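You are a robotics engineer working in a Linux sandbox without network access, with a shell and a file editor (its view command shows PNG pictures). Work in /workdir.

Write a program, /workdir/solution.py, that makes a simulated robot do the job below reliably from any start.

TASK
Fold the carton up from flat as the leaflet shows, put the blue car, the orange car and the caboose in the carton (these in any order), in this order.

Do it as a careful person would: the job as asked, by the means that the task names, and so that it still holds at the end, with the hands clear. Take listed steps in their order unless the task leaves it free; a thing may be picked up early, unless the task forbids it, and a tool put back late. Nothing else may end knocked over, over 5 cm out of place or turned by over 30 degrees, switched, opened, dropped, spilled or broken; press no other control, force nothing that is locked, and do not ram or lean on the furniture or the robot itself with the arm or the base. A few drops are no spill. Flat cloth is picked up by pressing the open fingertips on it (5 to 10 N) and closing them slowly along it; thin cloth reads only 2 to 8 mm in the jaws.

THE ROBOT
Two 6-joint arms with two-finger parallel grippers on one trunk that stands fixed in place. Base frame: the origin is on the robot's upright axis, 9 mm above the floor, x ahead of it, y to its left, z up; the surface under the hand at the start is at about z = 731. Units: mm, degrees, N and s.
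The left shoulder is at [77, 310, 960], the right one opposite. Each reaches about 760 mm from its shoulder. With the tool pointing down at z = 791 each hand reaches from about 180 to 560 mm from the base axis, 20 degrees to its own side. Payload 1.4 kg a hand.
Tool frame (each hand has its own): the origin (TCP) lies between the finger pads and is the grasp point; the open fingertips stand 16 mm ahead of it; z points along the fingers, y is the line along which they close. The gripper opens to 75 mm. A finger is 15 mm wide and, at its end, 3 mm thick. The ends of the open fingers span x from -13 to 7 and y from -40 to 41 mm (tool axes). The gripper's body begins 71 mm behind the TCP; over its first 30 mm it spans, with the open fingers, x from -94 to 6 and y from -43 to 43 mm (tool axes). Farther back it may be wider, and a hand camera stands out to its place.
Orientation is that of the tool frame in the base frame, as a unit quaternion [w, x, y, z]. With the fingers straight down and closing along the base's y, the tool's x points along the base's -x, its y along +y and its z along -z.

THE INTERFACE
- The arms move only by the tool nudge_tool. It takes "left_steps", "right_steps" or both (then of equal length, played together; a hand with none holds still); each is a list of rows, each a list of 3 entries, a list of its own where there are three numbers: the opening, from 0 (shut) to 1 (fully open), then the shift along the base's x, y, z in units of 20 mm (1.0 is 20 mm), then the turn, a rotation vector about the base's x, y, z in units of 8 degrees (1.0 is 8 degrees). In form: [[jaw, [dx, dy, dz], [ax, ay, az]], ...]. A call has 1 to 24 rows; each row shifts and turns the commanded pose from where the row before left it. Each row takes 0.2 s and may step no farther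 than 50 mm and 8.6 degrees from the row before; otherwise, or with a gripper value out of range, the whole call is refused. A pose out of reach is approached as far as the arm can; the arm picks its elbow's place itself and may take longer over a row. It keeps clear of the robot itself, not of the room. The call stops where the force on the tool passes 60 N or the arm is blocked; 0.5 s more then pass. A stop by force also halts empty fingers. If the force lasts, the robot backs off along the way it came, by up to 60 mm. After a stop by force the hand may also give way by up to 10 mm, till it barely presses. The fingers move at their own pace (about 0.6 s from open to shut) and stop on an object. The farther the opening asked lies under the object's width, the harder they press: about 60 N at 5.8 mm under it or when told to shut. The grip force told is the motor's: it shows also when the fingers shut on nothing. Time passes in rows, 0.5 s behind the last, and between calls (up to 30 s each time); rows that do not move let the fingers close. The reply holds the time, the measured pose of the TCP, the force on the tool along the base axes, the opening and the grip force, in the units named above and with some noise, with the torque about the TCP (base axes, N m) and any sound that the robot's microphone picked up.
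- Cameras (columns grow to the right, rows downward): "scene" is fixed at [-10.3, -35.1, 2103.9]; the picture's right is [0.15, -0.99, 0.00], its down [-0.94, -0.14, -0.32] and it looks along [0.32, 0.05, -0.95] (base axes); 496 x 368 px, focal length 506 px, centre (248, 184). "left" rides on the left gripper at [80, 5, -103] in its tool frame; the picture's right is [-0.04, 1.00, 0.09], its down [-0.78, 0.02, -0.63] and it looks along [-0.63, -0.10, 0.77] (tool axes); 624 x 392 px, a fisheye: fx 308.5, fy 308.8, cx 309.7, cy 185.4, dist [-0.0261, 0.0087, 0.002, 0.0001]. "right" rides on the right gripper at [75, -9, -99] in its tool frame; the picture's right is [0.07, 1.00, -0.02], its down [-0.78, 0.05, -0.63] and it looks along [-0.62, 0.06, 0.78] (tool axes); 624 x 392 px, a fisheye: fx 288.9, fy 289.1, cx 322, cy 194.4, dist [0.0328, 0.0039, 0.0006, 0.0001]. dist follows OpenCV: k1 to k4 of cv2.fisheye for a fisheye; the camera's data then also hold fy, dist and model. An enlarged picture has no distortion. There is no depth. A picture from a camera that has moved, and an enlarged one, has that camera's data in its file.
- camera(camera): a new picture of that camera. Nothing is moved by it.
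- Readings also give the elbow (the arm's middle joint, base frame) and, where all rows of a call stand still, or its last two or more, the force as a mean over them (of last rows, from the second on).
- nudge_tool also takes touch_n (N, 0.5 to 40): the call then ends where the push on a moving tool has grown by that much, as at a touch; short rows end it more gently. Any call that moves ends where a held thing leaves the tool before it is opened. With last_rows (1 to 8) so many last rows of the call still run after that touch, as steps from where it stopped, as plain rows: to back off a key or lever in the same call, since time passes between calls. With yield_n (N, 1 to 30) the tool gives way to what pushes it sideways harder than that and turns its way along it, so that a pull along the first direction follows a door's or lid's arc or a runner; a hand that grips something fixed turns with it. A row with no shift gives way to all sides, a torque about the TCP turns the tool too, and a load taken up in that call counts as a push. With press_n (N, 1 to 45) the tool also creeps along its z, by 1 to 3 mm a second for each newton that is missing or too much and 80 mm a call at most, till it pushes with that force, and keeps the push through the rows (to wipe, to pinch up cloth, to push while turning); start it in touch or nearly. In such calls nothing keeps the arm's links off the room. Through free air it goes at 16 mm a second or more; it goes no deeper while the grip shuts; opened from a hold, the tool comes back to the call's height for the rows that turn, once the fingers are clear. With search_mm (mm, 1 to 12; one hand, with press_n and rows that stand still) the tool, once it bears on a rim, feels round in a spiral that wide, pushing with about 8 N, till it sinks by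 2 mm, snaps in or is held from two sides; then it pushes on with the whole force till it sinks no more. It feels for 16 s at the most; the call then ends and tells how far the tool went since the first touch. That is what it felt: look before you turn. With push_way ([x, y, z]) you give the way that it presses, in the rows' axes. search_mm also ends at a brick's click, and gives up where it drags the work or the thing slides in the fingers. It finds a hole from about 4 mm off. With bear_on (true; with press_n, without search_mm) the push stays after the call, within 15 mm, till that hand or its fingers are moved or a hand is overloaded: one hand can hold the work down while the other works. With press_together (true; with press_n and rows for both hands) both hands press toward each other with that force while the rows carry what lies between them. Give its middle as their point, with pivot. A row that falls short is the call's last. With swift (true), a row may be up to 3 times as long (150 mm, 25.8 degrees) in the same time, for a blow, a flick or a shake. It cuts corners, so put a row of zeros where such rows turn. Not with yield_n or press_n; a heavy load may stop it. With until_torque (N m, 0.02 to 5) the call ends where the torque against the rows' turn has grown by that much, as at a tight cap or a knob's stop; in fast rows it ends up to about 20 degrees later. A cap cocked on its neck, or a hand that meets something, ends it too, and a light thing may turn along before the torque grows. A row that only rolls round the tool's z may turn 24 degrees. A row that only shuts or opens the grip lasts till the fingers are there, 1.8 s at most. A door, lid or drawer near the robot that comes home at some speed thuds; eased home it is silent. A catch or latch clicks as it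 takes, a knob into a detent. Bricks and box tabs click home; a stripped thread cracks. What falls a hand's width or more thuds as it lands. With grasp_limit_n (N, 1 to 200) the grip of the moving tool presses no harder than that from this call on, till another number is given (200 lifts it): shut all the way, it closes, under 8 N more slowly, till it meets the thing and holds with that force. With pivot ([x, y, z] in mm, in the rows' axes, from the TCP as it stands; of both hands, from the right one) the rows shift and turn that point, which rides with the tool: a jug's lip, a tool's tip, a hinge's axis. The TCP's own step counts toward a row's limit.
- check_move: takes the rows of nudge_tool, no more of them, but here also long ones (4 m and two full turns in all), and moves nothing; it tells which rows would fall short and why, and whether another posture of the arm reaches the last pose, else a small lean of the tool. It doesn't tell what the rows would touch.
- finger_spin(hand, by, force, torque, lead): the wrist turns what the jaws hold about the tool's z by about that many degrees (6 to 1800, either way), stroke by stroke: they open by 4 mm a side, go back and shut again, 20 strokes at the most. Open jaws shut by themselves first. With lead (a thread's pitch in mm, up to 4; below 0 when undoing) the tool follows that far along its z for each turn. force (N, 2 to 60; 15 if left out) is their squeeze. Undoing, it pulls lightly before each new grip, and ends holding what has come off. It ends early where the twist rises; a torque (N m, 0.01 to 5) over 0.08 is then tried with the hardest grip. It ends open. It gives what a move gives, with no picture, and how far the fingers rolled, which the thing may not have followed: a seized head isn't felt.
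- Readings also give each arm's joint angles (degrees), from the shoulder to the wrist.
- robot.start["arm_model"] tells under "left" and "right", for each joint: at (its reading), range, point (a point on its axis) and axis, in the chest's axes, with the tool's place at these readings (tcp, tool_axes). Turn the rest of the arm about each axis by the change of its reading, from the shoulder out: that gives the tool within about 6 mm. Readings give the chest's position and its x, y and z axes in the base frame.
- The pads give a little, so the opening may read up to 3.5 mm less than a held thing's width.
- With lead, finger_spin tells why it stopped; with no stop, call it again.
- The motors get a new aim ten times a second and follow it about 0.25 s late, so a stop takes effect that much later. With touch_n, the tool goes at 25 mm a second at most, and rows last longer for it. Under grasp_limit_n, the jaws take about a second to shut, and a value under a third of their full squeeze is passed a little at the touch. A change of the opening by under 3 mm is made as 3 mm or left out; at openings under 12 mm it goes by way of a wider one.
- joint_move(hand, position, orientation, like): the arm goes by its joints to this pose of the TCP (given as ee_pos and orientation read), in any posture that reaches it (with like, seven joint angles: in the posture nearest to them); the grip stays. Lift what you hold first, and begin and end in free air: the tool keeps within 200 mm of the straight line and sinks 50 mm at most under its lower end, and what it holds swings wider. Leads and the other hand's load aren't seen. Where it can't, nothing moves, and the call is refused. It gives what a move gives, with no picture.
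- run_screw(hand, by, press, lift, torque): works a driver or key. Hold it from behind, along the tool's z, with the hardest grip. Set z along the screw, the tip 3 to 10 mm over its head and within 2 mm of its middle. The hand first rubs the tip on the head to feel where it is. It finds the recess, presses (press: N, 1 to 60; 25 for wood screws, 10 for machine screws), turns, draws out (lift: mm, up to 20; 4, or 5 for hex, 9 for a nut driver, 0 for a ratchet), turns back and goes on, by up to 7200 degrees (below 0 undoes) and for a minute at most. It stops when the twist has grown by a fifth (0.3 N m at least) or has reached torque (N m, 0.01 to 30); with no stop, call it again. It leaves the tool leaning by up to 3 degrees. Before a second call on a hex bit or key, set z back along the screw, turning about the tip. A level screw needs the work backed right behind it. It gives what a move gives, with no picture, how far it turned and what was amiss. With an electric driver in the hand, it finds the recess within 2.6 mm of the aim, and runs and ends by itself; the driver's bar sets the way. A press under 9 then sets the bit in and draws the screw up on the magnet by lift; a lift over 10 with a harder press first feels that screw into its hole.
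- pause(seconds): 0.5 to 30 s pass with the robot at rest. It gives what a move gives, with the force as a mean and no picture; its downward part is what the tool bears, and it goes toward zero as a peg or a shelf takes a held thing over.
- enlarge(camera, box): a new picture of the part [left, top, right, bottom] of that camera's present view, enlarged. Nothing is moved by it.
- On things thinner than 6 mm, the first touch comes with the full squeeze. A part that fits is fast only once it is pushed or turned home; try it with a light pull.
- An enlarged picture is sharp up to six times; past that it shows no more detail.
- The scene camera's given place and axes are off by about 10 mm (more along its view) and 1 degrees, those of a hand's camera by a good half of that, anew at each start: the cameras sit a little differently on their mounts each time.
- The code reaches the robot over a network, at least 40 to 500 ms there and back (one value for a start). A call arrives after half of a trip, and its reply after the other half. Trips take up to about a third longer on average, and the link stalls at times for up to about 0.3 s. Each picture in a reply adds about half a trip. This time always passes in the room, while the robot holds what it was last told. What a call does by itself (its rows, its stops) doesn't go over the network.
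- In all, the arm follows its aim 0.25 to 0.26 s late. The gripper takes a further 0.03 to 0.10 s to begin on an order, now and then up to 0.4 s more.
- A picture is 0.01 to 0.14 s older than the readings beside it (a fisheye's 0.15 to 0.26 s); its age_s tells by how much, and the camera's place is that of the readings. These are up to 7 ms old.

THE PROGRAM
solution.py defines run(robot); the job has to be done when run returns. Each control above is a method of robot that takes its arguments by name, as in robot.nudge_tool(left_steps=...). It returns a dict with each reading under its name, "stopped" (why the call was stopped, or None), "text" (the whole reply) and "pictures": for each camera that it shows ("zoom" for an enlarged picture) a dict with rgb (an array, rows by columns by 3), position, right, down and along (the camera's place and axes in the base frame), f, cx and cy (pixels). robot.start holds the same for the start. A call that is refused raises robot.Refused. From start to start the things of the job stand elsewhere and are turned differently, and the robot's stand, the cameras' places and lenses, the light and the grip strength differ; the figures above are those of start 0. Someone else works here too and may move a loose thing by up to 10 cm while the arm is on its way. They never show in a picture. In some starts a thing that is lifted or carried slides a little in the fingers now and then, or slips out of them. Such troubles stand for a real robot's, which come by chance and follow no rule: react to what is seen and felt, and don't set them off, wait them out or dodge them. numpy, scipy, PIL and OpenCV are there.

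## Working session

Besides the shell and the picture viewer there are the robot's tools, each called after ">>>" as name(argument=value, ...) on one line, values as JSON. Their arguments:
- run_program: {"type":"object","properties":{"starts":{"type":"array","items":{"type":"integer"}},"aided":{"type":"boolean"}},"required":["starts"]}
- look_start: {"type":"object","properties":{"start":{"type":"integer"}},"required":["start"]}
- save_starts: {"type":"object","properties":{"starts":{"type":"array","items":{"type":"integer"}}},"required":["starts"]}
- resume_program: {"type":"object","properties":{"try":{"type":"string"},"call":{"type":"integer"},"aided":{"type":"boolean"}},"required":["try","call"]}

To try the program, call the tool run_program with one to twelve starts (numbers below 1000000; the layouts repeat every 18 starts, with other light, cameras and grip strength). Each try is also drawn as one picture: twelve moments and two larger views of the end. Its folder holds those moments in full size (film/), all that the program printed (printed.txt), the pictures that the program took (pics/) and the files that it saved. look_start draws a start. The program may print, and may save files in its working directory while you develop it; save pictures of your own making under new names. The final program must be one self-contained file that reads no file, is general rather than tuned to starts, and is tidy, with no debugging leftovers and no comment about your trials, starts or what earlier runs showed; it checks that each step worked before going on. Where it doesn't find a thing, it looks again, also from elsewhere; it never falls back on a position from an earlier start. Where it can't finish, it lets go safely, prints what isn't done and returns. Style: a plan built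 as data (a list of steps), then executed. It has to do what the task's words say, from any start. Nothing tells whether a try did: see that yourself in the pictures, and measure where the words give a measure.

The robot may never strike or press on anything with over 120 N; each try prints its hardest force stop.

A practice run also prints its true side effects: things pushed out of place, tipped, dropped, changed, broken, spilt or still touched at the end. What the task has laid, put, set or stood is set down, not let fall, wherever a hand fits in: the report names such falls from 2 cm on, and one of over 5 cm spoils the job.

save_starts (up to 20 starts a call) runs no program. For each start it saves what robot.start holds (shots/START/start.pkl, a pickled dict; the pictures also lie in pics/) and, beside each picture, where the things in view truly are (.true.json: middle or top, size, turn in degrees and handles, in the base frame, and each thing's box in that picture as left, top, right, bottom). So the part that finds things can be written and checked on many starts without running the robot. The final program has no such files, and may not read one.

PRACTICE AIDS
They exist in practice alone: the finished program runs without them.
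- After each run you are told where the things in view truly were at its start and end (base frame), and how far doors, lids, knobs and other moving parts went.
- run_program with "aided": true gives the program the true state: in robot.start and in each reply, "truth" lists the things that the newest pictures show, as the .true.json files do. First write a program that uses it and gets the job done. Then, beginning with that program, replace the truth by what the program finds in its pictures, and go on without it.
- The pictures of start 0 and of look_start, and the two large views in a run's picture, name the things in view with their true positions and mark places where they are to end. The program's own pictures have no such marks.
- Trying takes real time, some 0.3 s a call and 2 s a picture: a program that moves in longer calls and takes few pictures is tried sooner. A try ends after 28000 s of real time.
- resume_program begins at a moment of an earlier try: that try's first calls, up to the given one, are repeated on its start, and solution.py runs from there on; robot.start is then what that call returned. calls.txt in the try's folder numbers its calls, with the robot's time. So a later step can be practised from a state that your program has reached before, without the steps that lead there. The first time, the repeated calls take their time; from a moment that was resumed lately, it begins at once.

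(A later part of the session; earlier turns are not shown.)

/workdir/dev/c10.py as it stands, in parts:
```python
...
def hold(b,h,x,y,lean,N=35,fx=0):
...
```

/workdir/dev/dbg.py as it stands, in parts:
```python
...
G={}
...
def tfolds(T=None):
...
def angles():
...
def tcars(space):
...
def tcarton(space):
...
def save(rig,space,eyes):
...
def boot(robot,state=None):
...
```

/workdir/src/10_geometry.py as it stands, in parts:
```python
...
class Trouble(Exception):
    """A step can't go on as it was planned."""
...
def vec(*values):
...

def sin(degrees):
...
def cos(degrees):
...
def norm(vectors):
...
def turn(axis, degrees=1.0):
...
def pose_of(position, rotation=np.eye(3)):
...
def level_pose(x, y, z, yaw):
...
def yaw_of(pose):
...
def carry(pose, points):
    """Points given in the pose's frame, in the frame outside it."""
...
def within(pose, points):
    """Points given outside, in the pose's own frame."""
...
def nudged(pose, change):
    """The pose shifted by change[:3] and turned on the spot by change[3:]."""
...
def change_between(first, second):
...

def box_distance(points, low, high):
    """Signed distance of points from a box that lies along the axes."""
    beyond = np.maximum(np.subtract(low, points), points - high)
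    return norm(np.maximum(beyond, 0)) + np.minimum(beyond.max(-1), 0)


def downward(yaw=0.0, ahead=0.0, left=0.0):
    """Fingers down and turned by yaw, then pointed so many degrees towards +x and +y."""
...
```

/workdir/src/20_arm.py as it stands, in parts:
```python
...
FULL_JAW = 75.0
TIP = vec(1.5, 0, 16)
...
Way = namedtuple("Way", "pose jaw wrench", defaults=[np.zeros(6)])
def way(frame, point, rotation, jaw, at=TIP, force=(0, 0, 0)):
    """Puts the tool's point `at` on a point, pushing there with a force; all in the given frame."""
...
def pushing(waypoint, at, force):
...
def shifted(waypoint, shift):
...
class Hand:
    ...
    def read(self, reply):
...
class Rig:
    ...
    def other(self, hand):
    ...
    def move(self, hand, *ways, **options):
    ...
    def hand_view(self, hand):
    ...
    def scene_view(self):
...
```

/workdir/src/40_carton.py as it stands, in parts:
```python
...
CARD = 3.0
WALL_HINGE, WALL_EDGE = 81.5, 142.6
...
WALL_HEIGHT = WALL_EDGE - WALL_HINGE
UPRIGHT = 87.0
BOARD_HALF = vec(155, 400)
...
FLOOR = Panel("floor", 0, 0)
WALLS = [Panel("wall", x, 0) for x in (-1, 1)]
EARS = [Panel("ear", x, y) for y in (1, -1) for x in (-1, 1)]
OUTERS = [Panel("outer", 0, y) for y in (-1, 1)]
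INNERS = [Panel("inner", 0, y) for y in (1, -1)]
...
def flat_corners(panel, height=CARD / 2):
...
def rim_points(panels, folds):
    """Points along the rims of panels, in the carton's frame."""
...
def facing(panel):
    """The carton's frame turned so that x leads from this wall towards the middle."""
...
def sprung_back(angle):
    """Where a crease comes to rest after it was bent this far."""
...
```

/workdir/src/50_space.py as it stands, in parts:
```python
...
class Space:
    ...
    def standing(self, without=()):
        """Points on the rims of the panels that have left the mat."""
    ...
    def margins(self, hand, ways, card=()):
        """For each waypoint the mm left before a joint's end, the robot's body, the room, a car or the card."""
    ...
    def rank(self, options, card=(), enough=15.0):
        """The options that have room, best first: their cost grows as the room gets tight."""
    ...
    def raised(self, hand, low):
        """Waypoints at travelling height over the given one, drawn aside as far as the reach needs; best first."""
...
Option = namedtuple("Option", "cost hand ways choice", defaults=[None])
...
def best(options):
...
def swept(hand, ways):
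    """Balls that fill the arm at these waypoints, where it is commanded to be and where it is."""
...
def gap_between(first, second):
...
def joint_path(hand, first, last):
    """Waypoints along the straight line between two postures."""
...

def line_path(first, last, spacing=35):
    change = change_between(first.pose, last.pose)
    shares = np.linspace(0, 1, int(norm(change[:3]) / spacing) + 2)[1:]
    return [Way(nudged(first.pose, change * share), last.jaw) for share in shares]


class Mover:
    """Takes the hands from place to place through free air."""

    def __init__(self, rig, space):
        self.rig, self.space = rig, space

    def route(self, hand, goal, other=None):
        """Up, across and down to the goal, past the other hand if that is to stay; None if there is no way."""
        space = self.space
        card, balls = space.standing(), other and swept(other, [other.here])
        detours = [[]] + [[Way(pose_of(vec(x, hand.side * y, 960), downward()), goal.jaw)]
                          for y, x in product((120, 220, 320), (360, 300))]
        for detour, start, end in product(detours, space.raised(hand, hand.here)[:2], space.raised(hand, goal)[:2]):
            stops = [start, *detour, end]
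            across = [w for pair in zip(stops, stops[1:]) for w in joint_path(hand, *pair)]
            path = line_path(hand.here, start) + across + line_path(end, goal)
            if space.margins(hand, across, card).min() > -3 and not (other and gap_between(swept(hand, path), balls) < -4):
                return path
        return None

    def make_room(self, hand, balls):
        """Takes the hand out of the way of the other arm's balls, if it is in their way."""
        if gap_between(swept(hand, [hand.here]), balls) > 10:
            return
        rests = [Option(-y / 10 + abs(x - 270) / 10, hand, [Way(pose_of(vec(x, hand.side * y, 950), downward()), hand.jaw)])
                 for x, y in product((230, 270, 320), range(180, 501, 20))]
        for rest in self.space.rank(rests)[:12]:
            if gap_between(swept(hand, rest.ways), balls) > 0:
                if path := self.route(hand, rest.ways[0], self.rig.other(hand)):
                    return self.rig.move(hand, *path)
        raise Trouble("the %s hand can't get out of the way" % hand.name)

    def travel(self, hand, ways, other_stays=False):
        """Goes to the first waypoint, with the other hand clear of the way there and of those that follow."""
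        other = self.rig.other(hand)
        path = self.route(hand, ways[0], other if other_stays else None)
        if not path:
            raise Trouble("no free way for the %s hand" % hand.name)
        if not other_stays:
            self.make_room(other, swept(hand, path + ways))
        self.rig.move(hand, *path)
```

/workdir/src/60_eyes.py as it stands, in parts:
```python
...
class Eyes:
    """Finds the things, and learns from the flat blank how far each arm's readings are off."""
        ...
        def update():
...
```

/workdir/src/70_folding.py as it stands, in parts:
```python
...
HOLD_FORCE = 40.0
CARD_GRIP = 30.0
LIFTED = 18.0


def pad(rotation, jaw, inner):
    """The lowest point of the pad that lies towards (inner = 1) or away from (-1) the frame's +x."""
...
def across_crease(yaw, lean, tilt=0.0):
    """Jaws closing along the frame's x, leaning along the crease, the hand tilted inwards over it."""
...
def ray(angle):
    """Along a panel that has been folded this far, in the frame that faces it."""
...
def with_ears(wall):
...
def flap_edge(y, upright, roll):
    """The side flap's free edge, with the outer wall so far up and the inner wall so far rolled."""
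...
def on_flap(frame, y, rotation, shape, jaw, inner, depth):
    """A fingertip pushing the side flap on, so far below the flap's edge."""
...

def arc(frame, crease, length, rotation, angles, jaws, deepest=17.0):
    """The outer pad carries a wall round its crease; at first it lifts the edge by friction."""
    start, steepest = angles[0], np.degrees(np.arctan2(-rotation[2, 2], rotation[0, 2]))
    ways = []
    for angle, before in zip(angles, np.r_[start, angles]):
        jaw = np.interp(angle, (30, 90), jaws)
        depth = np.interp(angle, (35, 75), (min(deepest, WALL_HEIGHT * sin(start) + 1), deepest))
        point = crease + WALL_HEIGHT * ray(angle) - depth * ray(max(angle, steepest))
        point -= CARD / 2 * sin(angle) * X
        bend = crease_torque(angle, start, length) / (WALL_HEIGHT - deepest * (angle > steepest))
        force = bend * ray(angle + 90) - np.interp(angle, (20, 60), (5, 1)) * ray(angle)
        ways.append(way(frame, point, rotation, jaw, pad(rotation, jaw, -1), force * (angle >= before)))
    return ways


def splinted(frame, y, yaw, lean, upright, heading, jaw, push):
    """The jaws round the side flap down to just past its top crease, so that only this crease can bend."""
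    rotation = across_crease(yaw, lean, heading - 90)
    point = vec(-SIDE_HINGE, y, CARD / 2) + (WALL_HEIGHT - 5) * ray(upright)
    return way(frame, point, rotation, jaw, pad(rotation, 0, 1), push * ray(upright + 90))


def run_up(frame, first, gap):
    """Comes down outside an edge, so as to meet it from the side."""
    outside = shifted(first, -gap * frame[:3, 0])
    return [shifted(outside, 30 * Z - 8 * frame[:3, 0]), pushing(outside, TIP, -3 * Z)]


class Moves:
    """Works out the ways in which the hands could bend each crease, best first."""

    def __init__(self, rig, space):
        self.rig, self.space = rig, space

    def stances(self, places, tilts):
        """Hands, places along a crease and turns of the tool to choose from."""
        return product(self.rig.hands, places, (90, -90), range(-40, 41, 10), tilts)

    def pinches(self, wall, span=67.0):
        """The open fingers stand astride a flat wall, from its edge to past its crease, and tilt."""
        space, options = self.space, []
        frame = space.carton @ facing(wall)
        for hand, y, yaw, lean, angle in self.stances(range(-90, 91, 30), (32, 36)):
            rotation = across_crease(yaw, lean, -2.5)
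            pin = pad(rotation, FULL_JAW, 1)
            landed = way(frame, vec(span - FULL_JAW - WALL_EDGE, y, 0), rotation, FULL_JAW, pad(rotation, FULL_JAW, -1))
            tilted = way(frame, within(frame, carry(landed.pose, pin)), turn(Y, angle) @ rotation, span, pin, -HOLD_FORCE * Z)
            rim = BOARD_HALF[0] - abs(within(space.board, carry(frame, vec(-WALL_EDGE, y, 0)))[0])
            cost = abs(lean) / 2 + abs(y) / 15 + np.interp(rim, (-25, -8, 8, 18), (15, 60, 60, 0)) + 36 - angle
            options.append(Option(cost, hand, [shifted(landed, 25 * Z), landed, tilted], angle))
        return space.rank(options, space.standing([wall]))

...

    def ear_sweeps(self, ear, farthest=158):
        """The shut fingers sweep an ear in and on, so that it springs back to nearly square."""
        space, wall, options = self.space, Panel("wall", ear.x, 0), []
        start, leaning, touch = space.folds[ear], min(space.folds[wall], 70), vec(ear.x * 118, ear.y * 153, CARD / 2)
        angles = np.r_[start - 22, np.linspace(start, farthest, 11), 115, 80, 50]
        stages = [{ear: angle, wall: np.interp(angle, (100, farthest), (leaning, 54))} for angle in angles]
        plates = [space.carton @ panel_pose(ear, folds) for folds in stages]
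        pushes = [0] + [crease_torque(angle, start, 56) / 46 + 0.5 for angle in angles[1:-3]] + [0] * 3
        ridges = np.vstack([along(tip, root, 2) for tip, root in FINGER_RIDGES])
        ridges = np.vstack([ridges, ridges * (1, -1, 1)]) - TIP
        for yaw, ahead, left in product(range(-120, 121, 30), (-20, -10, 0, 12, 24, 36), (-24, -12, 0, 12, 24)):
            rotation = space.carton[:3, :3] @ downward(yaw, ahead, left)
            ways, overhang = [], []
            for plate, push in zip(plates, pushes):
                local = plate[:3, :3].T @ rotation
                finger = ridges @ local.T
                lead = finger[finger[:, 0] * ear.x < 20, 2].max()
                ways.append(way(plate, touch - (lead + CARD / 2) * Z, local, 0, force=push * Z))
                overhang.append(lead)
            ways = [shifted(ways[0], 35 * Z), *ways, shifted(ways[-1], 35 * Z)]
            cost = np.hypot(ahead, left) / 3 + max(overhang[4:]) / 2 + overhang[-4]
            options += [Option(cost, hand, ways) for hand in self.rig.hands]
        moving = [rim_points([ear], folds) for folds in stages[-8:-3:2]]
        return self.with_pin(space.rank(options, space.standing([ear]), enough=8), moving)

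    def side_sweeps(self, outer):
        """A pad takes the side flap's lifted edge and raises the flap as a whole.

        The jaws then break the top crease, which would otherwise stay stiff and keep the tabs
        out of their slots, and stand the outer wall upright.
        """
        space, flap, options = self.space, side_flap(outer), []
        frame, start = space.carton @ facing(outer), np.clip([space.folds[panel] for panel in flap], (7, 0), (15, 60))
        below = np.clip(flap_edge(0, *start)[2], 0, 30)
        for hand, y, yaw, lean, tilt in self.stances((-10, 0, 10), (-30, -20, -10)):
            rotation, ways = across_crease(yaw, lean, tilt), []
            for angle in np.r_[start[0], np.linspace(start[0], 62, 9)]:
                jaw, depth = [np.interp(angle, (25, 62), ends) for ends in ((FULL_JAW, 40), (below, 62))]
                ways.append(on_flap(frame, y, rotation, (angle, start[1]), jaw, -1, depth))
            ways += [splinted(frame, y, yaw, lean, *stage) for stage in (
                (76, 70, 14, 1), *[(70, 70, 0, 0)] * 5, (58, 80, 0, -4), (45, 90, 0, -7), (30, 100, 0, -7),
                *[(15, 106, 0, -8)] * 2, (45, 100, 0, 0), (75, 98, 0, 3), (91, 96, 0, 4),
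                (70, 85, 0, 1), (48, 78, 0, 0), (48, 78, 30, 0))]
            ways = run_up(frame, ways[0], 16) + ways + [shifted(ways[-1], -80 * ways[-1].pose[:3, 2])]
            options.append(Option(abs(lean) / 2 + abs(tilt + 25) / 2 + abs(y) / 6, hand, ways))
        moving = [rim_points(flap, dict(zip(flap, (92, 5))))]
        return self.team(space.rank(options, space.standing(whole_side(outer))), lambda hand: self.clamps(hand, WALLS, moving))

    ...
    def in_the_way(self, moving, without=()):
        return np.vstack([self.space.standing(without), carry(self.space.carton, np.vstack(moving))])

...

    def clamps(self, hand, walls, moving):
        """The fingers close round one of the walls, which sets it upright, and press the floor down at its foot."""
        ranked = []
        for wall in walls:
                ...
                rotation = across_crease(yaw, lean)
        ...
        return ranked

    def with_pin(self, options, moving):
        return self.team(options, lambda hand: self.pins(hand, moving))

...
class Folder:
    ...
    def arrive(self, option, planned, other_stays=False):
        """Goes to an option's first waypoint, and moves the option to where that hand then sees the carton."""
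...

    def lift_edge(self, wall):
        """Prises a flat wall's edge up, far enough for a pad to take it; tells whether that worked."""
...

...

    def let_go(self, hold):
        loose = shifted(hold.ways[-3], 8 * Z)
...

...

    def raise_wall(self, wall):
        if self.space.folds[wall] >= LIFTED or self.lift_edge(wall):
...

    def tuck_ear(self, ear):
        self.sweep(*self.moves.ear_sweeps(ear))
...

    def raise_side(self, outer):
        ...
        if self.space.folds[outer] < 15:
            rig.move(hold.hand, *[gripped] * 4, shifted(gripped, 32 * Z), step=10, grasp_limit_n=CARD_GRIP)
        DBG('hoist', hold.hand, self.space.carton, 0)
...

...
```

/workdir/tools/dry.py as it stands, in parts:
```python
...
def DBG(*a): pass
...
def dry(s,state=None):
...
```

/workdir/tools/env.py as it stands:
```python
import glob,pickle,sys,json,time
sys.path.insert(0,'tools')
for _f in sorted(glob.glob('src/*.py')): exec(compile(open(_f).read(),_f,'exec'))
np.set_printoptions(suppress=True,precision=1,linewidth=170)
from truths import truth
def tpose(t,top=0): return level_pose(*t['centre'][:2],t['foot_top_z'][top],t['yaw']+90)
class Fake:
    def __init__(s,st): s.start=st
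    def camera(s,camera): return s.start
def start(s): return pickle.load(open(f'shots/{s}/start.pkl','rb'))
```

```bash
cd /workdir && cp -r src tmp/src_056 && python3 - <<'E'
p='src/70_folding.py'; s=open(p).read()
def rep(a,b,new):
    global s
    i=s.index(a); j=s.index(b,i); s=s[:i]+new+s[j:]
rep("def arc(frame","def splinted(",'''def on_wall(frame, y, rotation, angle, effort):
    """The outer pad carrying a wall round its crease; at first it lifts the edge by friction."""
    steepest = np.degrees(np.arctan2(-rotation[2, 2], rotation[0, 2]))
    jaw, depth = np.interp(angle, (30, 90), (FULL_JAW, 34)), np.interp(angle, (35, 75), (11, 14))
    point = vec(-WALL_HINGE - CARD / 2 * sin(angle), y, CARD / 2) + WALL_HEIGHT * ray(angle) - depth * ray(max(angle, steepest))
    bend = np.interp(angle, (20, 45, 90, 150), (0, 3.5, 6.5, 9))
    force = bend * ray(angle + 90) - np.interp(angle, (20, 60), (5, 1)) * ray(angle)
    return way(frame, point, rotation, jaw, pad(rotation, jaw, -1), effort * force)


''')
rep("def run_up(","class Moves:",'''def run_up(frame, first, gap):
    """Comes down outside an edge, so as to meet it from the side."""
    outside = shifted(first, -gap * frame[:3, 0])
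    return [shifted(outside, 35 * Z - 8 * frame[:3, 0]), outside]


''')
rep("    def pinches(self","    def ear_sweeps(",'''    def pinches(self, wall):
        """The open fingers stand astride a flat wall, from its edge to past its crease, and tilt."""
        space, options = self.space, []
        frame = space.carton @ facing(wall)
        for hand, y, yaw, lean, angle in self.stances(range(-90, 91, 30), (32, 36)):
            rotation = across_crease(yaw, lean, -2.5 if space.folds[wall] < FLAT else 0.5)
            pin, point = pad(rotation, FULL_JAW, 1), vec(PINCH_SPAN - WALL_EDGE, y, CARD)
            landed = way(frame, point, rotation, FULL_JAW, pin)
            tilted = way(frame, point, turn(Y, angle) @ rotation, FULL_JAW, pin, -HOLD_FORCE * Z)
            rim = BOARD_HALF[0] - abs(within(space.board, carry(frame, vec(-WALL_EDGE, y, 0)))[0])
            cost = abs(lean) / 2 + abs(y) / 15 + np.interp(rim, (-25, -8, 8, 18), (15, 60, 60, 0)) + 36 - angle
            options.append(Option(cost, hand, [shifted(landed, 30 * Z), landed, tilted], angle))
        return [best(space.rank(options, space.standing(with_ears(wall))))]

    def wall_sweeps(self, wall):
        """A pad takes the lifted edge and sweeps the wall far past upright, since it springs back."""
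        space, options = self.space, []
        frame, start = space.carton @ facing(wall), max(14, space.folds[wall] - 12)
        stages = [(angle, 1) for angle in np.r_[start, np.linspace(start, 152, 13), 152]] + [(125, 0), (95, 0), (60, 0)]
        for hand, y, yaw, lean, tilt in self.stances((-90, -60, -30, 0, 30, 60, 90), (-20, -10, 0)):
            ways = [on_wall(frame, y, across_crease(yaw, lean, np.interp(angle, (40, 90), (tilt, tilt / 2))), angle, effort)
                    for angle, effort in stages]
            ways = run_up(frame, ways[0], 12) + ways + [shifted(ways[-1], 35 * Z)]
            options.append(Option(abs(lean) / 2 + (tilt + 20) / 2 + abs(y) / 20, hand, ways))
        moving = [rim_points(with_ears(wall), {**space.folds, wall: angle}) for angle in range(105, 151, 15)]
        return self.with_pin(space.rank(options, space.standing(with_ears(wall))), moving)

    def wall_raisings(self, wall):
        sweep = self.wall_sweeps(wall)
        return sweep if self.space.folds[wall] >= LIFTED else [max(*self.pinches(wall), sweep[0], key=cost_of)]

''')
s=s.replace("angles = np.r_[start - 22, np.linspace(start, farthest, 11), 115, 80, 50]","angles = np.r_[max(start - 25, -3), np.linspace(start, farthest, 11), 115, 80, 50]")
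s=s.replace('''            ways = [shifted(ways[0], 35 * Z), *ways, shifted(ways[-1], 35 * Z)]
            cost = np.hypot(ahead, left) / 3''','''            ways[0] = shifted(ways[0], 18 * cos(angles[0]) * ear.x * space.carton[:3, 0])
            lifts = [max(0, 9 - within(space.carton, carry(w.pose, TIP))[2]) for w in ways]
            ways = [w._replace(pose=shifted(w, lift * Z).pose) for w, lift in zip(ways, lifts)]
            ways = [shifted(ways[0], 45 * Z), *ways, shifted(ways[-1], 35 * Z)]
            cost = np.hypot(ahead, left) / 3''')
rep("        frame, start = space.carton @ facing(outer)","            ways += [splinted(",'''        frame, roll = space.carton @ facing(outer), np.clip(space.folds[flap[1]], 0, 60)
        below = np.clip(flap_edge(0, 9, roll)[2] - 6, 0, 62)
        for hand, y, yaw, lean, tilt in self.stances((-10, 0, 10), (-30, -20)):
            rotation, ways = across_crease(yaw, lean, tilt), []
            for angle in np.r_[9, np.linspace(9, 62, 9)]:
                jaw, depth = [np.interp(angle, (25, 62), ends) for ends in ((FULL_JAW, 40), (below, 62))]
                ways.append(on_flap(frame, y, rotation, (angle, roll), jaw, -1, depth))
''')
s=s.replace("abs(lean) / 2 + abs(tilt + 25) / 2 + abs(y) / 6","abs(lean) + (tilt + 30) / 2 + abs(y) / 6")
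rep("    def clamps(self","    def with_pin(",'''    def clamps(self, hand, walls, moving=()):
        """The fingers close round one of the walls, which sets it upright, and press the floor down at its foot."""
        ranked = []
        for wall in walls:
            frame, start, options = self.space.carton @ facing(wall), min(self.space.folds[wall], UPRIGHT), []
            stages = [(30 * cos(start), z, 68) for z in (80, 11)]
            stages += [(36 * cos(angle), 11 + 50 * (sin(angle) - sin(start)), 5 + 56 * cos(angle))
                       for angle in np.linspace(start, 90, 4)] + [(0, 12, 5), (0, CARD, 5)]
            for y, yaw, lean in product(range(-75, 76, 15), (90, -90), range(-40, 41, 10)):
                rotation = across_crease(yaw, lean)
                ways = [way(frame, vec(-WALL_HINGE - out, y, z), rotation, jaw, pad(rotation, 0, 1)) for out, z, jaw in stages]
                options.append(Option(abs(lean) / 2 + abs(y) / 20, hand, ways + [pushing(ways[-1], TIP, -22 * Z)], wall))
            ranked += self.space.rank(options, self.in_the_way(moving, [wall] + OUTERS + INNERS), enough=10)
        return ranked

    def haul(self, place, grips):
        """The best of the grips on a wall that can take the carton to the place."""
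        options = []
        for grip in grips:
            held = np.linalg.inv(self.space.carton) @ shifted(grip.ways[-3], 5 * Z).pose
            path = [Way(pose @ held, 0) for pose in poses_between(self.space.carton, place, 5)]
            free = path[-1]._replace(jaw=grip.ways[0].jaw)
            options.append(Option(grip.cost, grip.hand, path + [free, shifted(free, 65 * Z)], grip))
        return best(self.space.rank(options))

    def places(self):
        """Places on the board to which the carton can slide past the cars, those that suit both arms first."""
        space, options = self.space, []
        rim, corners = rim_points(space.folds, space.folds), flat_corners(FLOOR)
        rim = np.vstack([rim, carry(np.eye(4), vec(*product((-40, 0, 40), (-225, 225), [CARD])))])

        def room(pose):
            gaps = [box_distance(within(car.pose, carry(pose, rim)), -car.size / 2, car.size / 2) for car in space.cars.values()]
            return np.min(gaps, initial=60)

        least = min(room(space.carton) - 2, 12)
        for x, y, yaw in product(range(-60, 61, 15), range(-140, 141, 20), range(-24, 25, 6)):
            pose = level_pose(*carry(space.board, vec(x, y, 0))[:2], space.carton[2, 3], yaw)
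            on_board = np.abs(within(space.board, carry(pose, corners))[:, 0]).max() < BOARD_HALF[0]
            if on_board and within(space.board, carry(pose, rim))[:, 0].max() < 180 and room(pose) > least:
                if min(map(room, poses_between(space.carton, pose, 5))) > least:
                    awkward = abs(pose[0, 3] - 395) / 8 + abs(pose[1, 3]) / 16 + abs(yaw) / 3
                    options.append(Option(awkward + (60 - room(pose)) / 8, None, None, pose))
        return sorted(options, key=cost_of)

    def effort(self, plan, panel):
        try:
            return plan(panel)[0].cost
        except NoRoom:
            return np.inf

    def better_place(self, plan, panel, effort):
        """The haul to a place where the panel is clearly easier to fold, or None."""
        space, here, hauls = self.space, self.space.carton, []
        walls = [wall for wall in WALLS if space.folds[wall] > 45]
        grips = sorted((grip for hand in self.rig.hands for grip in self.clamps(hand, walls)), key=cost_of)[:80]
        places = self.places() if grips else []
        for _ in range(16):
            if not places or (hauls and best(hauls).cost < EASY - 8):
                break
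            place = places[0].choice
            places = [other for other in places if norm(change_between(place, other.choice) * (1, 1, 0, 0, 0, 3)) > 30]
            try:
                haul = self.haul(place, grips)
            except NoRoom:
                continue
            space.carton = place
            hauls.append(haul._replace(cost=self.effort(plan, panel)))
            space.carton = here
        return best(hauls) if hauls and best(hauls).cost < effort - 8 else None

''')
s=s.replace("return np.vstack([self.space.standing(without), carry(self.space.carton, np.vstack(moving))])","return np.vstack([self.space.standing(without)] + [carry(self.space.carton, points) for points in moving])")
s=s.replace("LIFTED = 18.0\n","FLAT, LIFTED = 7.0, 18.0\nPINCH_SPAN = 68.0\nEASY = 26.0\n")
rep("    def lift_edge(self","    def let_go(",'''    def bear_down(self, hand, force, at=TIP):
        """Presses from where the fingers have come to rest, till they sink no further; gives that place of rest."""
        for _ in range(5):
            rest, height = hand.here, hand.reading[2, 3]
            self.rig.move(hand, pushing(rest, at, -force * Z), step=8)
            if height - hand.reading[2, 3] < 0.4 * (height - hand.command[2, 3]):
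                break
        return rest

    def prise(self, wall):
        """One fingertip pins the floor while the other squeezes the wall's edge, and the hand tilts."""
        rig, flat = self.rig, self.space.folds[wall] < FLAT
        _, hand, (_, landed, tilted), angle = self.arrive(*self.moves.pinches(wall), self.space.carton)
        frame, shut = self.space.carton @ facing(wall), PINCH_SPAN - 21

        def pressing(waypoint, hook_force, shove):
            rotation = frame[:3, :3].T @ waypoint.pose[:3, :3]
            pinned = pushing(waypoint._replace(jaw=shut), pad(rotation, PINCH_SPAN, 1), shove * frame[:3, 0] - HOLD_FORCE * Z)
            return pushing(pinned, pad(rotation, PINCH_SPAN, -1), hook_force * Z)

        rig.move(hand, landed, step=6)
        bearing = TIP if flat else pad(frame[:3, :3].T @ landed.pose[:3, :3], FULL_JAW, 1)
        self.bear_down(hand, 22, bearing)
        astride = shifted(hand.here, 3 * frame[:3, 0])
        closing = [pressing(astride, hook_force * flat, 4) for hook_force in (-5, -5, -4, -3, -2, -2)]
        rig.move(hand, closing[0]._replace(jaw=FULL_JAW), *closing[1:], grasp_limit_n=10)
        DBG('close', hand, frame, -1)
        rotation = frame[:3, :3].T @ hand.pose[:3, :3]
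        pin = pad(rotation, hand.width + 3, 1)
        pivot = within(frame, carry(hand.pose, pin))
        rig.move(hand, *[pressing(way(frame, pivot, turn(Y, tilt) @ rotation, shut, pin), 3, 10 * sin(tilt))
                         for tilt in np.r_[1, np.linspace(3, angle, 7)]])
        DBG('tilt', hand, frame, -1)
        if shut + 2 < hand.width < FULL_JAW - 3:
            self.space.folds[wall] = sprung_back(self.space.folds[wall] + angle - 2)
        free = shifted(tilted, 7 * Z)
        rig.move(hand, free._replace(jaw=shut), free, free, shifted(free, 30 * Z), grasp_limit_n=10)
        DBG('rel', hand, frame, -1)

    def take_hold(self, hold):
        """Lands the holding hand and presses; gives the hold as it was taken."""
        hand, force = hold.hand, -hold.ways[-1].wrench[2]
        self.rig.move(hand, *hold.ways[1:-1], pushing(hold.ways[-2], TIP, -10 * Z), step=10, grasp_limit_n=CARD_GRIP)
        rest = self.bear_down(hand, force)
        DBG('hold', hand, self.space.carton, 0, hold.ways[-1])
        if hold.choice:
            self.space.folds[hold.choice] = UPRIGHT
        return hold._replace(ways=hold.ways[:-1] + [rest, pushing(rest, TIP, -force * Z)])

''')
rep("    def raise_wall(self","    def tuck_ear(",'''    def shift_carton(self, haul):
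        """Takes the carton by a wall and slides it to another place on the board."""
        rig, hand, planned = self.rig, haul.hand, self.space.carton
        grip = self.arrive(haul.choice, planned)
        rig.move(hand, *grip.ways[1:-2], *[grip.ways[-3]._replace(jaw=0)] * 4, step=10, grasp_limit_n=CARD_GRIP)
        DBG('grip', hand, self.space.carton, 0, grip.ways[-3])
        *path, free, clear = haul.ways
        rig.move(hand, *path, *[shifted(path[-1], -5 * Z)] * 2, step=10, swing=3)
        self.space.carton = path[-1].pose @ np.linalg.inv(path[0].pose) @ planned
        DBG('haul', hand, self.space.carton, 0, path[-1])
        rig.move(hand, *[shifted(free, 20 * grip.choice.x * self.space.carton[:3, 0])] * 3, clear, step=20)

    def raise_wall(self, wall):
        for _ in range(3):
            if self.space.folds[wall] >= LIFTED:
                self.sweep(*self.moves.wall_sweeps(wall))
                self.space.folds[wall] = sprung_back(140)
                return
            self.prise(wall)

''')
s=s.replace("shifted(gripped, 32 * Z)","shifted(gripped, 42 * Z)")
open(p,'w').write(s)
p='src/10_geometry.py'; s=open(p).read()
s=s.replace('''def box_distance(''','''def poses_between(first, last, count):
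    change = change_between(first, last)
    return [nudged(first, change * share) for share in np.linspace(0, 1, count)]


def box_distance(''')
open(p,'w').write(s)
p='src/50_space.py'; s=open(p).read()
rep("def line_path(","class Mover:",'''def line_path(first, last):
    count = int(norm(last.pose[:3, 3] - first.pose[:3, 3]) / 35) + 2
    return [Way(pose, last.jaw) for pose in poses_between(first.pose, last.pose, count)[1:]]


''')
open(p,'w').write(s)
E
cat > dev/t1.py <<'E'
def _confirm(self,hand):
    self.rig.hand_view(hand); tcarton(self.space)
Eyes.confirm_carton=_confirm
def fold_all(f,space,look):
    m=f.moves
    for items,plan,act,least,split,extra in((WALLS,m.wall_raisings,f.raise_wall,50,16,3),(EARS,m.ear_sweeps,f.tuck_ear,72,12,3),(OUTERS,m.side_sweeps,f.raise_side,17,7,1),(INNERS,m.rolls,f.roll_side,170,8,0)):
        G['split']=split
        for k in range(len(items)+extra+1):
            todo=[p for p in items if space.folds[p]<least]
            if not todo: break
            if k-(len(items)-len(todo))>extra: return
            e,p=min((m.effort(plan,p),p) for p in todo); print('==',*p,'%.0f'%e)
            try:
                if e>EASY and (h:=m.better_place(plan,p,e)):
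                    f.shift_carton(h); print('MOVED',space.carton[:2,3].round(),round(yaw_of(space.carton)),'%.0f'%h.cost); look()
                act(p)
            except NoRoom: print('NOROOM'); return
            except Trouble as e: print('TROUBLE',e)
            look()
        else: return
    return True
def run(robot):
    rig,space,mover,eyes,f=boot(robot,globals().get("STATE"))
    def look():
        G['tag']='look'
        for h in rig.hands:
            up=space.raised(h,h.here)
            if up: rig.move(h,*line_path(h.here,up[0]))
        for h in rig.hands: rig.hand_view(h)
        rig.scene_view(); tcarton(space); space.folds.update(tfolds()); tcars(space); save(rig,space,eyes); G['tag']=None
        print(G['spy'].n,'t%.0f'%G['spy'].t,'LOOK',[round(v) for v in space.folds.values()],angles())
    fold_all(f,space,look)
E
cat tools/dry.py
```

```text
# planner without the simulator: hands go exactly where they are told
exec(open('tools/env.py').read())
def DBG(*a): pass
def SPLIT(w,n=0): return [(0,len(w))]
def _play(self,paths,*a,**k):
    for h,w in paths.items():
        h.joints=h.solve([w[-1]])[0][0]; h.reading=h.command=forward(h.joints,h.side)[0]; h.jaw=w[-1].jaw; h.width=max(h.jaw,h.jaw+12 if h.jaw in(46,48.5) else 0)
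    self.clicks+=2*(k.get('grasp_limit_n')==8)
Rig.play=_play
class NoEyes:
    def confirm_carton(s,h): pass
def dry(s,state=None):
    rig=Rig(Fake(start(s))); T=truth(s); space=Space(tpose(T['carton']),tpose(T['stock box kit board'],1))
    for n in('blue car','orange car','caboose'):
        if n in T: space.cars[n]=Car(level_pose(*T[n]['centre'],T[n]['yaw']),vec(*T[n]['size']))
    if state:
        st=pickle.load(open(state,'rb')); space.folds={Panel(*k):v for k,v in st['folds'].items()}
    mover=Mover(rig,space)
    return rig,space,mover,Folder(rig,space,mover,NoEyes())
```

```bash
cd /workdir && python3 - <<'E'
p='tools/dry.py'; s=open(p).read()
s=s.replace("h.jaw+12 if h.jaw in(46,48.5)","h.jaw+15 if h.jaw==47").replace("==8)","==20)")
open(p,'w').write(s)
E
cat > tmp/a.py <<'E'
exec(open('tools/dry.py').read())
src=open('dev/t1.py').read(); exec(src[src.index('def fold_all'):src.index('def run(')]); G={}
_print=print; LOG=[]
def print(*a,**k): LOG.append(' '.join(map(str,a)).replace('== ','').replace('wall ','w').replace('ear ','e').replace('outer 0 ','o').replace('inner 0 ','i'))
for a in sys.argv[1:]:
    s,*d=map(int,a.split(',')); rig,space,mover,f=dry(s); t=time.time(); LOG.clear()
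    if d: space.carton=space.board@level_pose(d[0],d[1],0,d[2])
    c=space.carton; ok=fold_all(f,space,lambda:0)
    _print(a,c[:2,3].round(),round(yaw_of(c)),'OK' if ok else 'FAIL','|'.join(LOG),'%.0fs'%(time.time()-t),flush=True)
E
(OMP_NUM_THREADS=1 timeout 560 python3 tmp/a.py 2 4 6 > tmp/fa.txt 2>&1 &) ; OMP_NUM_THREADS=1 timeout 560 python3 tmp/a.py 3 13 10 > tmp/fb.txt 2>&1; sleep 5; cat tmp/fa.txt tmp/fb.txt
```

```text
2 [350. 186.] 19 FAIL w1 0 20|w-1 0 30|MOVED [412.  57.] 0 13|TROUBLE the right hand can't get out of the way|w-1 0 13|TROUBLE the right hand can't get out of the way|w-1 0 13|TROUBLE the right hand can't get out of the way|w-1 0 13|TROUBLE the right hand can't get out of the way 74s
4 [268. 178.] 31 FAIL w1 0 47|w-1 0 57|MOVED [377.  80.] 18 12|e-1 -1 14|e-1 1 25|e1 -1 31|MOVED [307. 225.] 24 11|e1 1 inf|TROUBLE the right hand can't get out of the way|e1 1 inf|TROUBLE the right hand can't get out of the way|e1 1 inf|TROUBLE the right hand can't get out of the way|e1 1 inf|TROUBLE the right hand can't get out of the way 98s
3 [477. 129.] 25 OK w-1 0 5|w1 0 20|e-1 1 11|e1 1 14|e-1 -1 14|e1 -1 inf|MOVED [409. 131.] 12 19|o-1 11|o1 21|i-1 15|i1 0 68s
13 [459. 112.] -8 OK w-1 0 2|w1 0 inf|MOVED [398. 128.] 6 15|e-1 1 13|e-1 -1 13|e1 1 14|e1 -1 19|o1 0|o-1 32|MOVED [394. 148.] 6 15|i1 0|i-1 5 64s
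10 [409.  99.] -4 OK w-1 0 5|w1 0 44|MOVED [390. 117.] 0 6|e-1 1 13|e-1 -1 13|e1 1 14|e1 -1 19|o1 0|o-1 35|MOVED [391. 157.] 0 10|i1 0|i-1 5 80s
```

```bash
cd /workdir && cat tmp/fa.txt | tail -1; cat > tmp/b.py <<'E'
exec(open('tools/dry.py').read())
rig,space,mover,f=dry(2); f.raise_wall(WALLS[1]); m=f.moves
space.carton=level_pose(412,57,space.carton[2,3],0)
o=m.pinches(WALLS[0])[0]; print(o.hand.name,o.ways[0].pose.round(1)); 
_mr=Mover.make_room
def mr(self,hand,balls):
    try: _mr(self,hand,balls)
    except Trouble:
        print('fail',hand.name,[h.pose[:3,3].round() for h in rig.hands],gap_between(swept(hand,[hand.here]),balls))
        rests = [Option(-y / 10 + abs(x - 270) / 10, hand, [Way(pose_of(vec(x, hand.side * y, 950), downward()), hand.jaw)]) for x, y in product((230, 270, 320), range(180, 501, 20))]
        for r in rests[::2]: print(r.ways[0].pose[:3,3],space.margins(hand,r.ways).round(),gap_between(swept(hand, r.ways), balls).round())
        raise
Mover.make_room=mr
f.raise_wall(WALLS[0])
E
OMP_NUM_THREADS=1 python3 tmp/b.py 2>&1 | head -40
```

```text
4 [268. 178.] 31 FAIL w1 0 47|w-1 0 57|MOVED [377.  80.] 18 12|e-1 -1 14|e-1 1 25|e1 -1 31|MOVED [307. 225.] 24 11|e1 1 inf|TROUBLE the right hand can't get out of the way|e1 1 inf|TROUBLE the right hand can't get out of the way|e1 1 inf|TROUBLE the right hand can't get out of the way|e1 1 inf|TROUBLE the right hand can't get out of the way 98s
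left [[ -0.    1.    0.  299.2]
 [  1.    0.    0.   55.5]
 [ -0.    0.   -1.  792.3]
 [  0.    0.    0.    1. ]]
fail right [array([433., 213., 841.]), array([303., 171., 773.])] -20.462815606783522
[ 230. -180.  950.] [48.] 39.0
[ 230. -220.  950.] [45.] 82.0
[ 230. -260.  950.] [43.] 123.0
[ 230. -300.  950.] [39.] 163.0
[ 230. -340.  950.] [-12.] 203.0
[ 230. -380.  950.] [-60.] 242.0
[ 230. -420.  950.] [-107.] 282.0
[ 230. -460.  950.] [-152.] 285.0
[ 230. -500.  950.] [-195.] 291.0
[ 270. -200.  950.] [44.] 61.0
[ 270. -240.  950.] [49.] 101.0
[ 270. -280.  950.] [50.] 141.0
[ 270. -320.  950.] [4.] 181.0
[ 270. -360.  950.] [-44.] 221.0
[ 270. -400.  950.] [-91.] 261.0
[ 270. -440.  950.] [-136.] 281.0
[ 270. -480.  950.] [-180.] 287.0
[ 320. -180.  950.] [44.] 41.0
[ 320. -220.  950.] [49.] 81.0
[ 320. -260.  950.] [54.] 121.0
[ 320. -300.  950.] [15.] 161.0
[ 320. -340.  950.] [-32.] 201.0
[ 320. -380.  950.] [-78.] 241.0
[ 320. -420.  950.] [-123.] 271.0
[ 320. -460.  950.] [-168.] 279.0
[ 320. -500.  950.] [-211.] 290.0
Traceback (most recent call last):
  File "/workdir/tmp/b.py", line 14, in <module>
    f.raise_wall(WALLS[0])
    ~~~~~~~~~~~~^^^^^^^^^^
  File "src/70_folding.py", line 426, in raise_wall
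    self.prise(wall)
    ~~~~~~~~~~^^^^^^
  File "src/70_folding.py", line 349, in prise
    _, hand, (_, landed, tilted), angle = self.arrive(*self.moves.pinches(wall), self.space.carton)
```

```bash
cd /workdir && python3 - <<'E'
p='src/50_space.py'; s=open(p).read()
i=s.index("    def route(self")
s=s[:i]+'''    def route(self, hand, goal, other=None):
        """A free way to the goal, past the other hand if that is to stay; None if there is none."""
        space = self.space
        card, balls = space.standing(), other and swept(other, [other.here])

        def free(path, checked):
            return space.margins(hand, checked, card).min() > -3 and not (other and gap_between(swept(hand, path), balls) < -4)

        direct = line_path(hand.here, goal)
        if len(direct) < 3 and norm(change_between(hand.pose, goal.pose)[3:]) < 45 and free(direct, direct):
            return direct
        detours = [[]] + [[Way(pose_of(vec(x, hand.side * y, 960), downward()), goal.jaw)]
                          for y, x in product((120, 220, 320), (360, 300))]
        for detour, start, end in product(detours, space.raised(hand, hand.here)[:2], space.raised(hand, goal)[:2]):
            stops = [start, *detour, end]
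            across = [w for pair in zip(stops, stops[1:]) for w in joint_path(hand, *pair)]
            path = line_path(hand.here, start) + across + line_path(end, goal)
            if free(path, across):
                return path
        return None

    def withdraw(self, hand, balls=None):
        """Takes the hand back to its own side, clear of the given balls; tells whether there was a way."""
        rests = [Option(abs(y - 340) / 10 + abs(x - 290) / 10, hand, [Way(pose_of(vec(x, hand.side * y, 950), downward()), hand.jaw)])
                 for x, y in product((230, 290, 340), range(180, 501, 40))]
        for rest in self.space.rank(rests):
            if balls is None or gap_between(swept(hand, rest.ways), balls) > 10:
                if path := self.route(hand, rest.ways[0], self.rig.other(hand)):
                    self.rig.move(hand, *path)
                    return True
        return False

    def travel(self, hand, ways, other_stays=False):
        """Goes to the first waypoint, with the other hand clear of the way there and of those that follow."""
        other = self.rig.other(hand)
        path = self.route(hand, ways[0], other)
        if not other_stays and not (path and gap_between(swept(hand, ways), swept(other, [other.here])) > 10):
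            balls = swept(hand, ways + self.space.raised(hand, ways[0])[:1])
            if not self.withdraw(other, balls) and not (self.withdraw(hand) and self.withdraw(other, balls)):
                raise Trouble("the %s hand can't get out of the way" % other.name)
            path = self.route(hand, ways[0], other)
        if not path:
            raise Trouble("no free way for the %s hand" % hand.name)
        self.rig.move(hand, *path)
'''
open(p,'w').write(s)
p='src/70_folding.py'; s=open(p).read()
s=s.replace('''                    awkward = abs(pose[0, 3] - 395) / 8 + abs(pose[1, 3]) / 16 + abs(yaw) / 3
                    options.append(Option(awkward + (60''','''                    options.append(Option(awkwardness(pose) + (60''')
s=s.replace('''class Moves:''','''def awkwardness(carton):
    """Grows as the carton lies farther from square in front of the robot."""
    return abs(carton[0, 3] - 395) / 8 + abs(carton[1, 3]) / 16 + abs(yaw_of(carton)) / 3


class Moves:''')
s=s.replace("hauls.append(haul._replace(cost=self.effort(plan, panel)))","hauls.append(haul._replace(cost=self.effort(plan, panel) + awkwardness(place) - awkwardness(here)))")
open(p,'w').write(s)
E
(OMP_NUM_THREADS=1 python3 tmp/a.py 2 4 6 9 1 5 17 15 11 > tmp/fa.txt 2>&1 &)
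cat > tmp/v.py <<'E'
import pickle,glob,sys,numpy as np,cv2
fs=sorted(glob.glob('runs/%s/view_*.pkl'%sys.argv[1])); ims=[]
for f in fs:
    d=pickle.load(open(f,'rb'))
    if d['cam']!='scene' and str(d['tag'])==sys.argv[2]:
        im=cv2.resize(np.array(d['pic']['rgb'],np.uint8),None,fx=.5,fy=.5,interpolation=cv2.INTER_AREA); cv2.putText(im,'%d %s'%(d['n'],d['cam'][0]),(2,12),0,.45,(255,255,0)); ims.append(im)
ims=ims[int(sys.argv[3]):][:20]; ims+=[ims[0]*0]*(-len(ims)%4)
cv2.imwrite('tmp/m.png',np.vstack([np.hstack(ims[i:i+4]) for i in range(0,len(ims),4)])[...,::-1])
E
python3 tmp/v.py 056_start15 None 2
```

```text
(no output)
```

View /workdir/tmp/m.png

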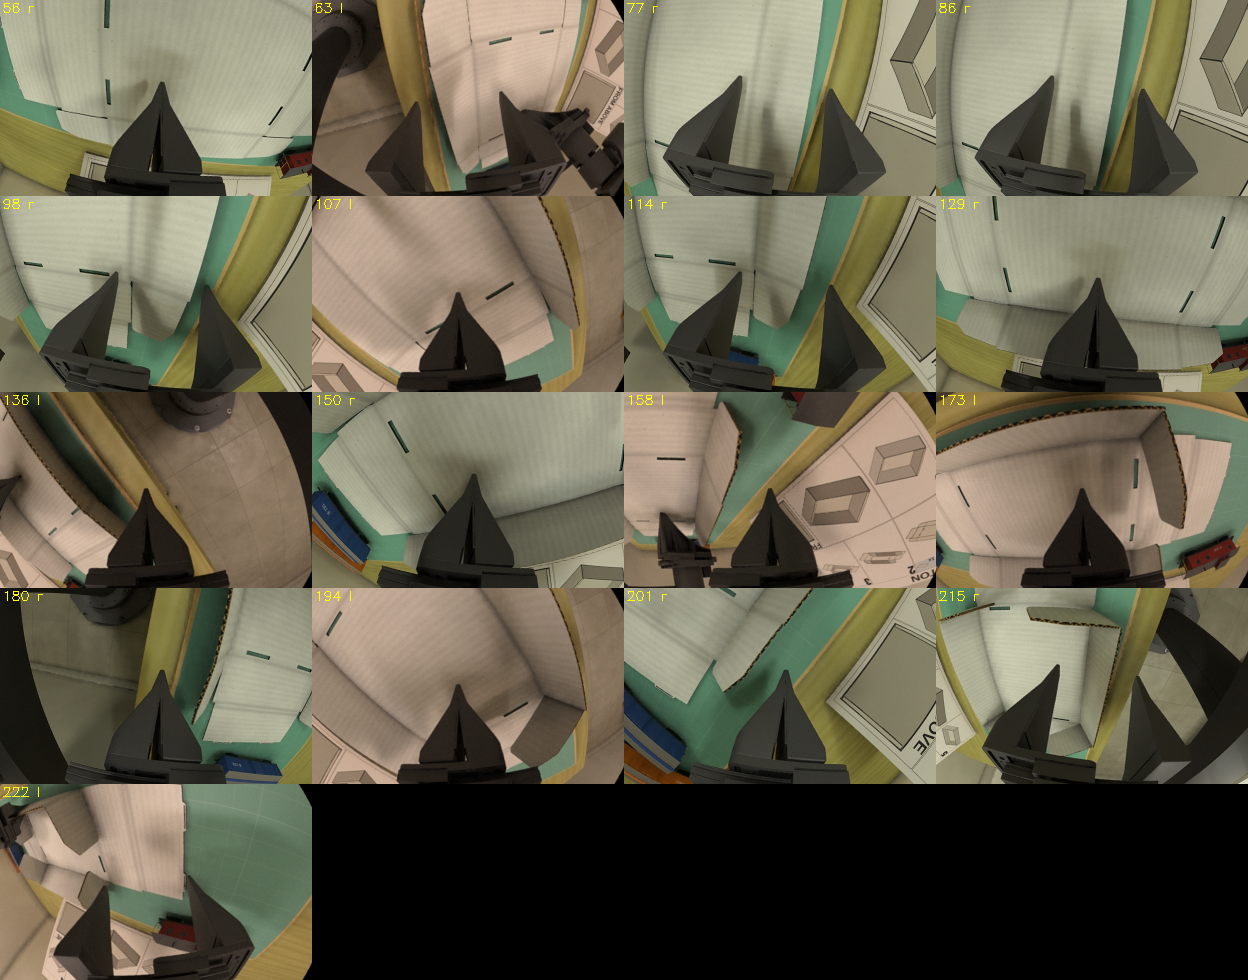

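```bash
cd /workdir && cat > tmp/v.py <<'E'
import pickle,glob,sys,numpy as np,cv2
ims=[]
for f in sys.argv[1:]:
    d=pickle.load(open(f,'rb'))
    if d['cam']!='scene':
        im=np.array(d['pic']['rgb'],np.uint8).copy(); cv2.putText(im,'%d %s'%(d['n'],d['cam'][0]),(2,12),0,.45,(255,255,0)); ims.append(im)
ims=ims[:6]; ims+=[ims[0]*0]*(-len(ims)%2)
cv2.imwrite('tmp/m.png',np.vstack([np.hstack(ims[i:i+2]) for i in range(0,len(ims),2)])[...,::-1])
E
ls runs/055_start0/view*; python3 tmp/v.py runs/055_start0/view_{247,254,287,288,327,328}.pkl
```

```text
runs/055_start0/view_247.pkl
runs/055_start0/view_254.pkl
runs/055_start0/view_263.pkl
runs/055_start0/view_289.pkl
runs/055_start0/view_290.pkl
runs/055_start0/view_291.pkl
runs/055_start0/view_293.pkl
runs/055_start0/view_300.pkl
runs/055_start0/view_328.pkl
runs/055_start0/view_329.pkl
runs/055_start0/view_330.pklTraceback (most recent call last):
  File "/workdir/tmp/v.py", line 4, in <module>
    d=pickle.load(open(f,'rb'))
                  ~~~~^^^^^^^^
FileNotFoundError: [Errno 2] No such file or directory: 'runs/055_start0/view_287.pkl'
```

```bash
cd /workdir && python3 tmp/v.py runs/055_start0/view_{247,254,263,289,290,328}.pkl
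```

```text
(no output)
```

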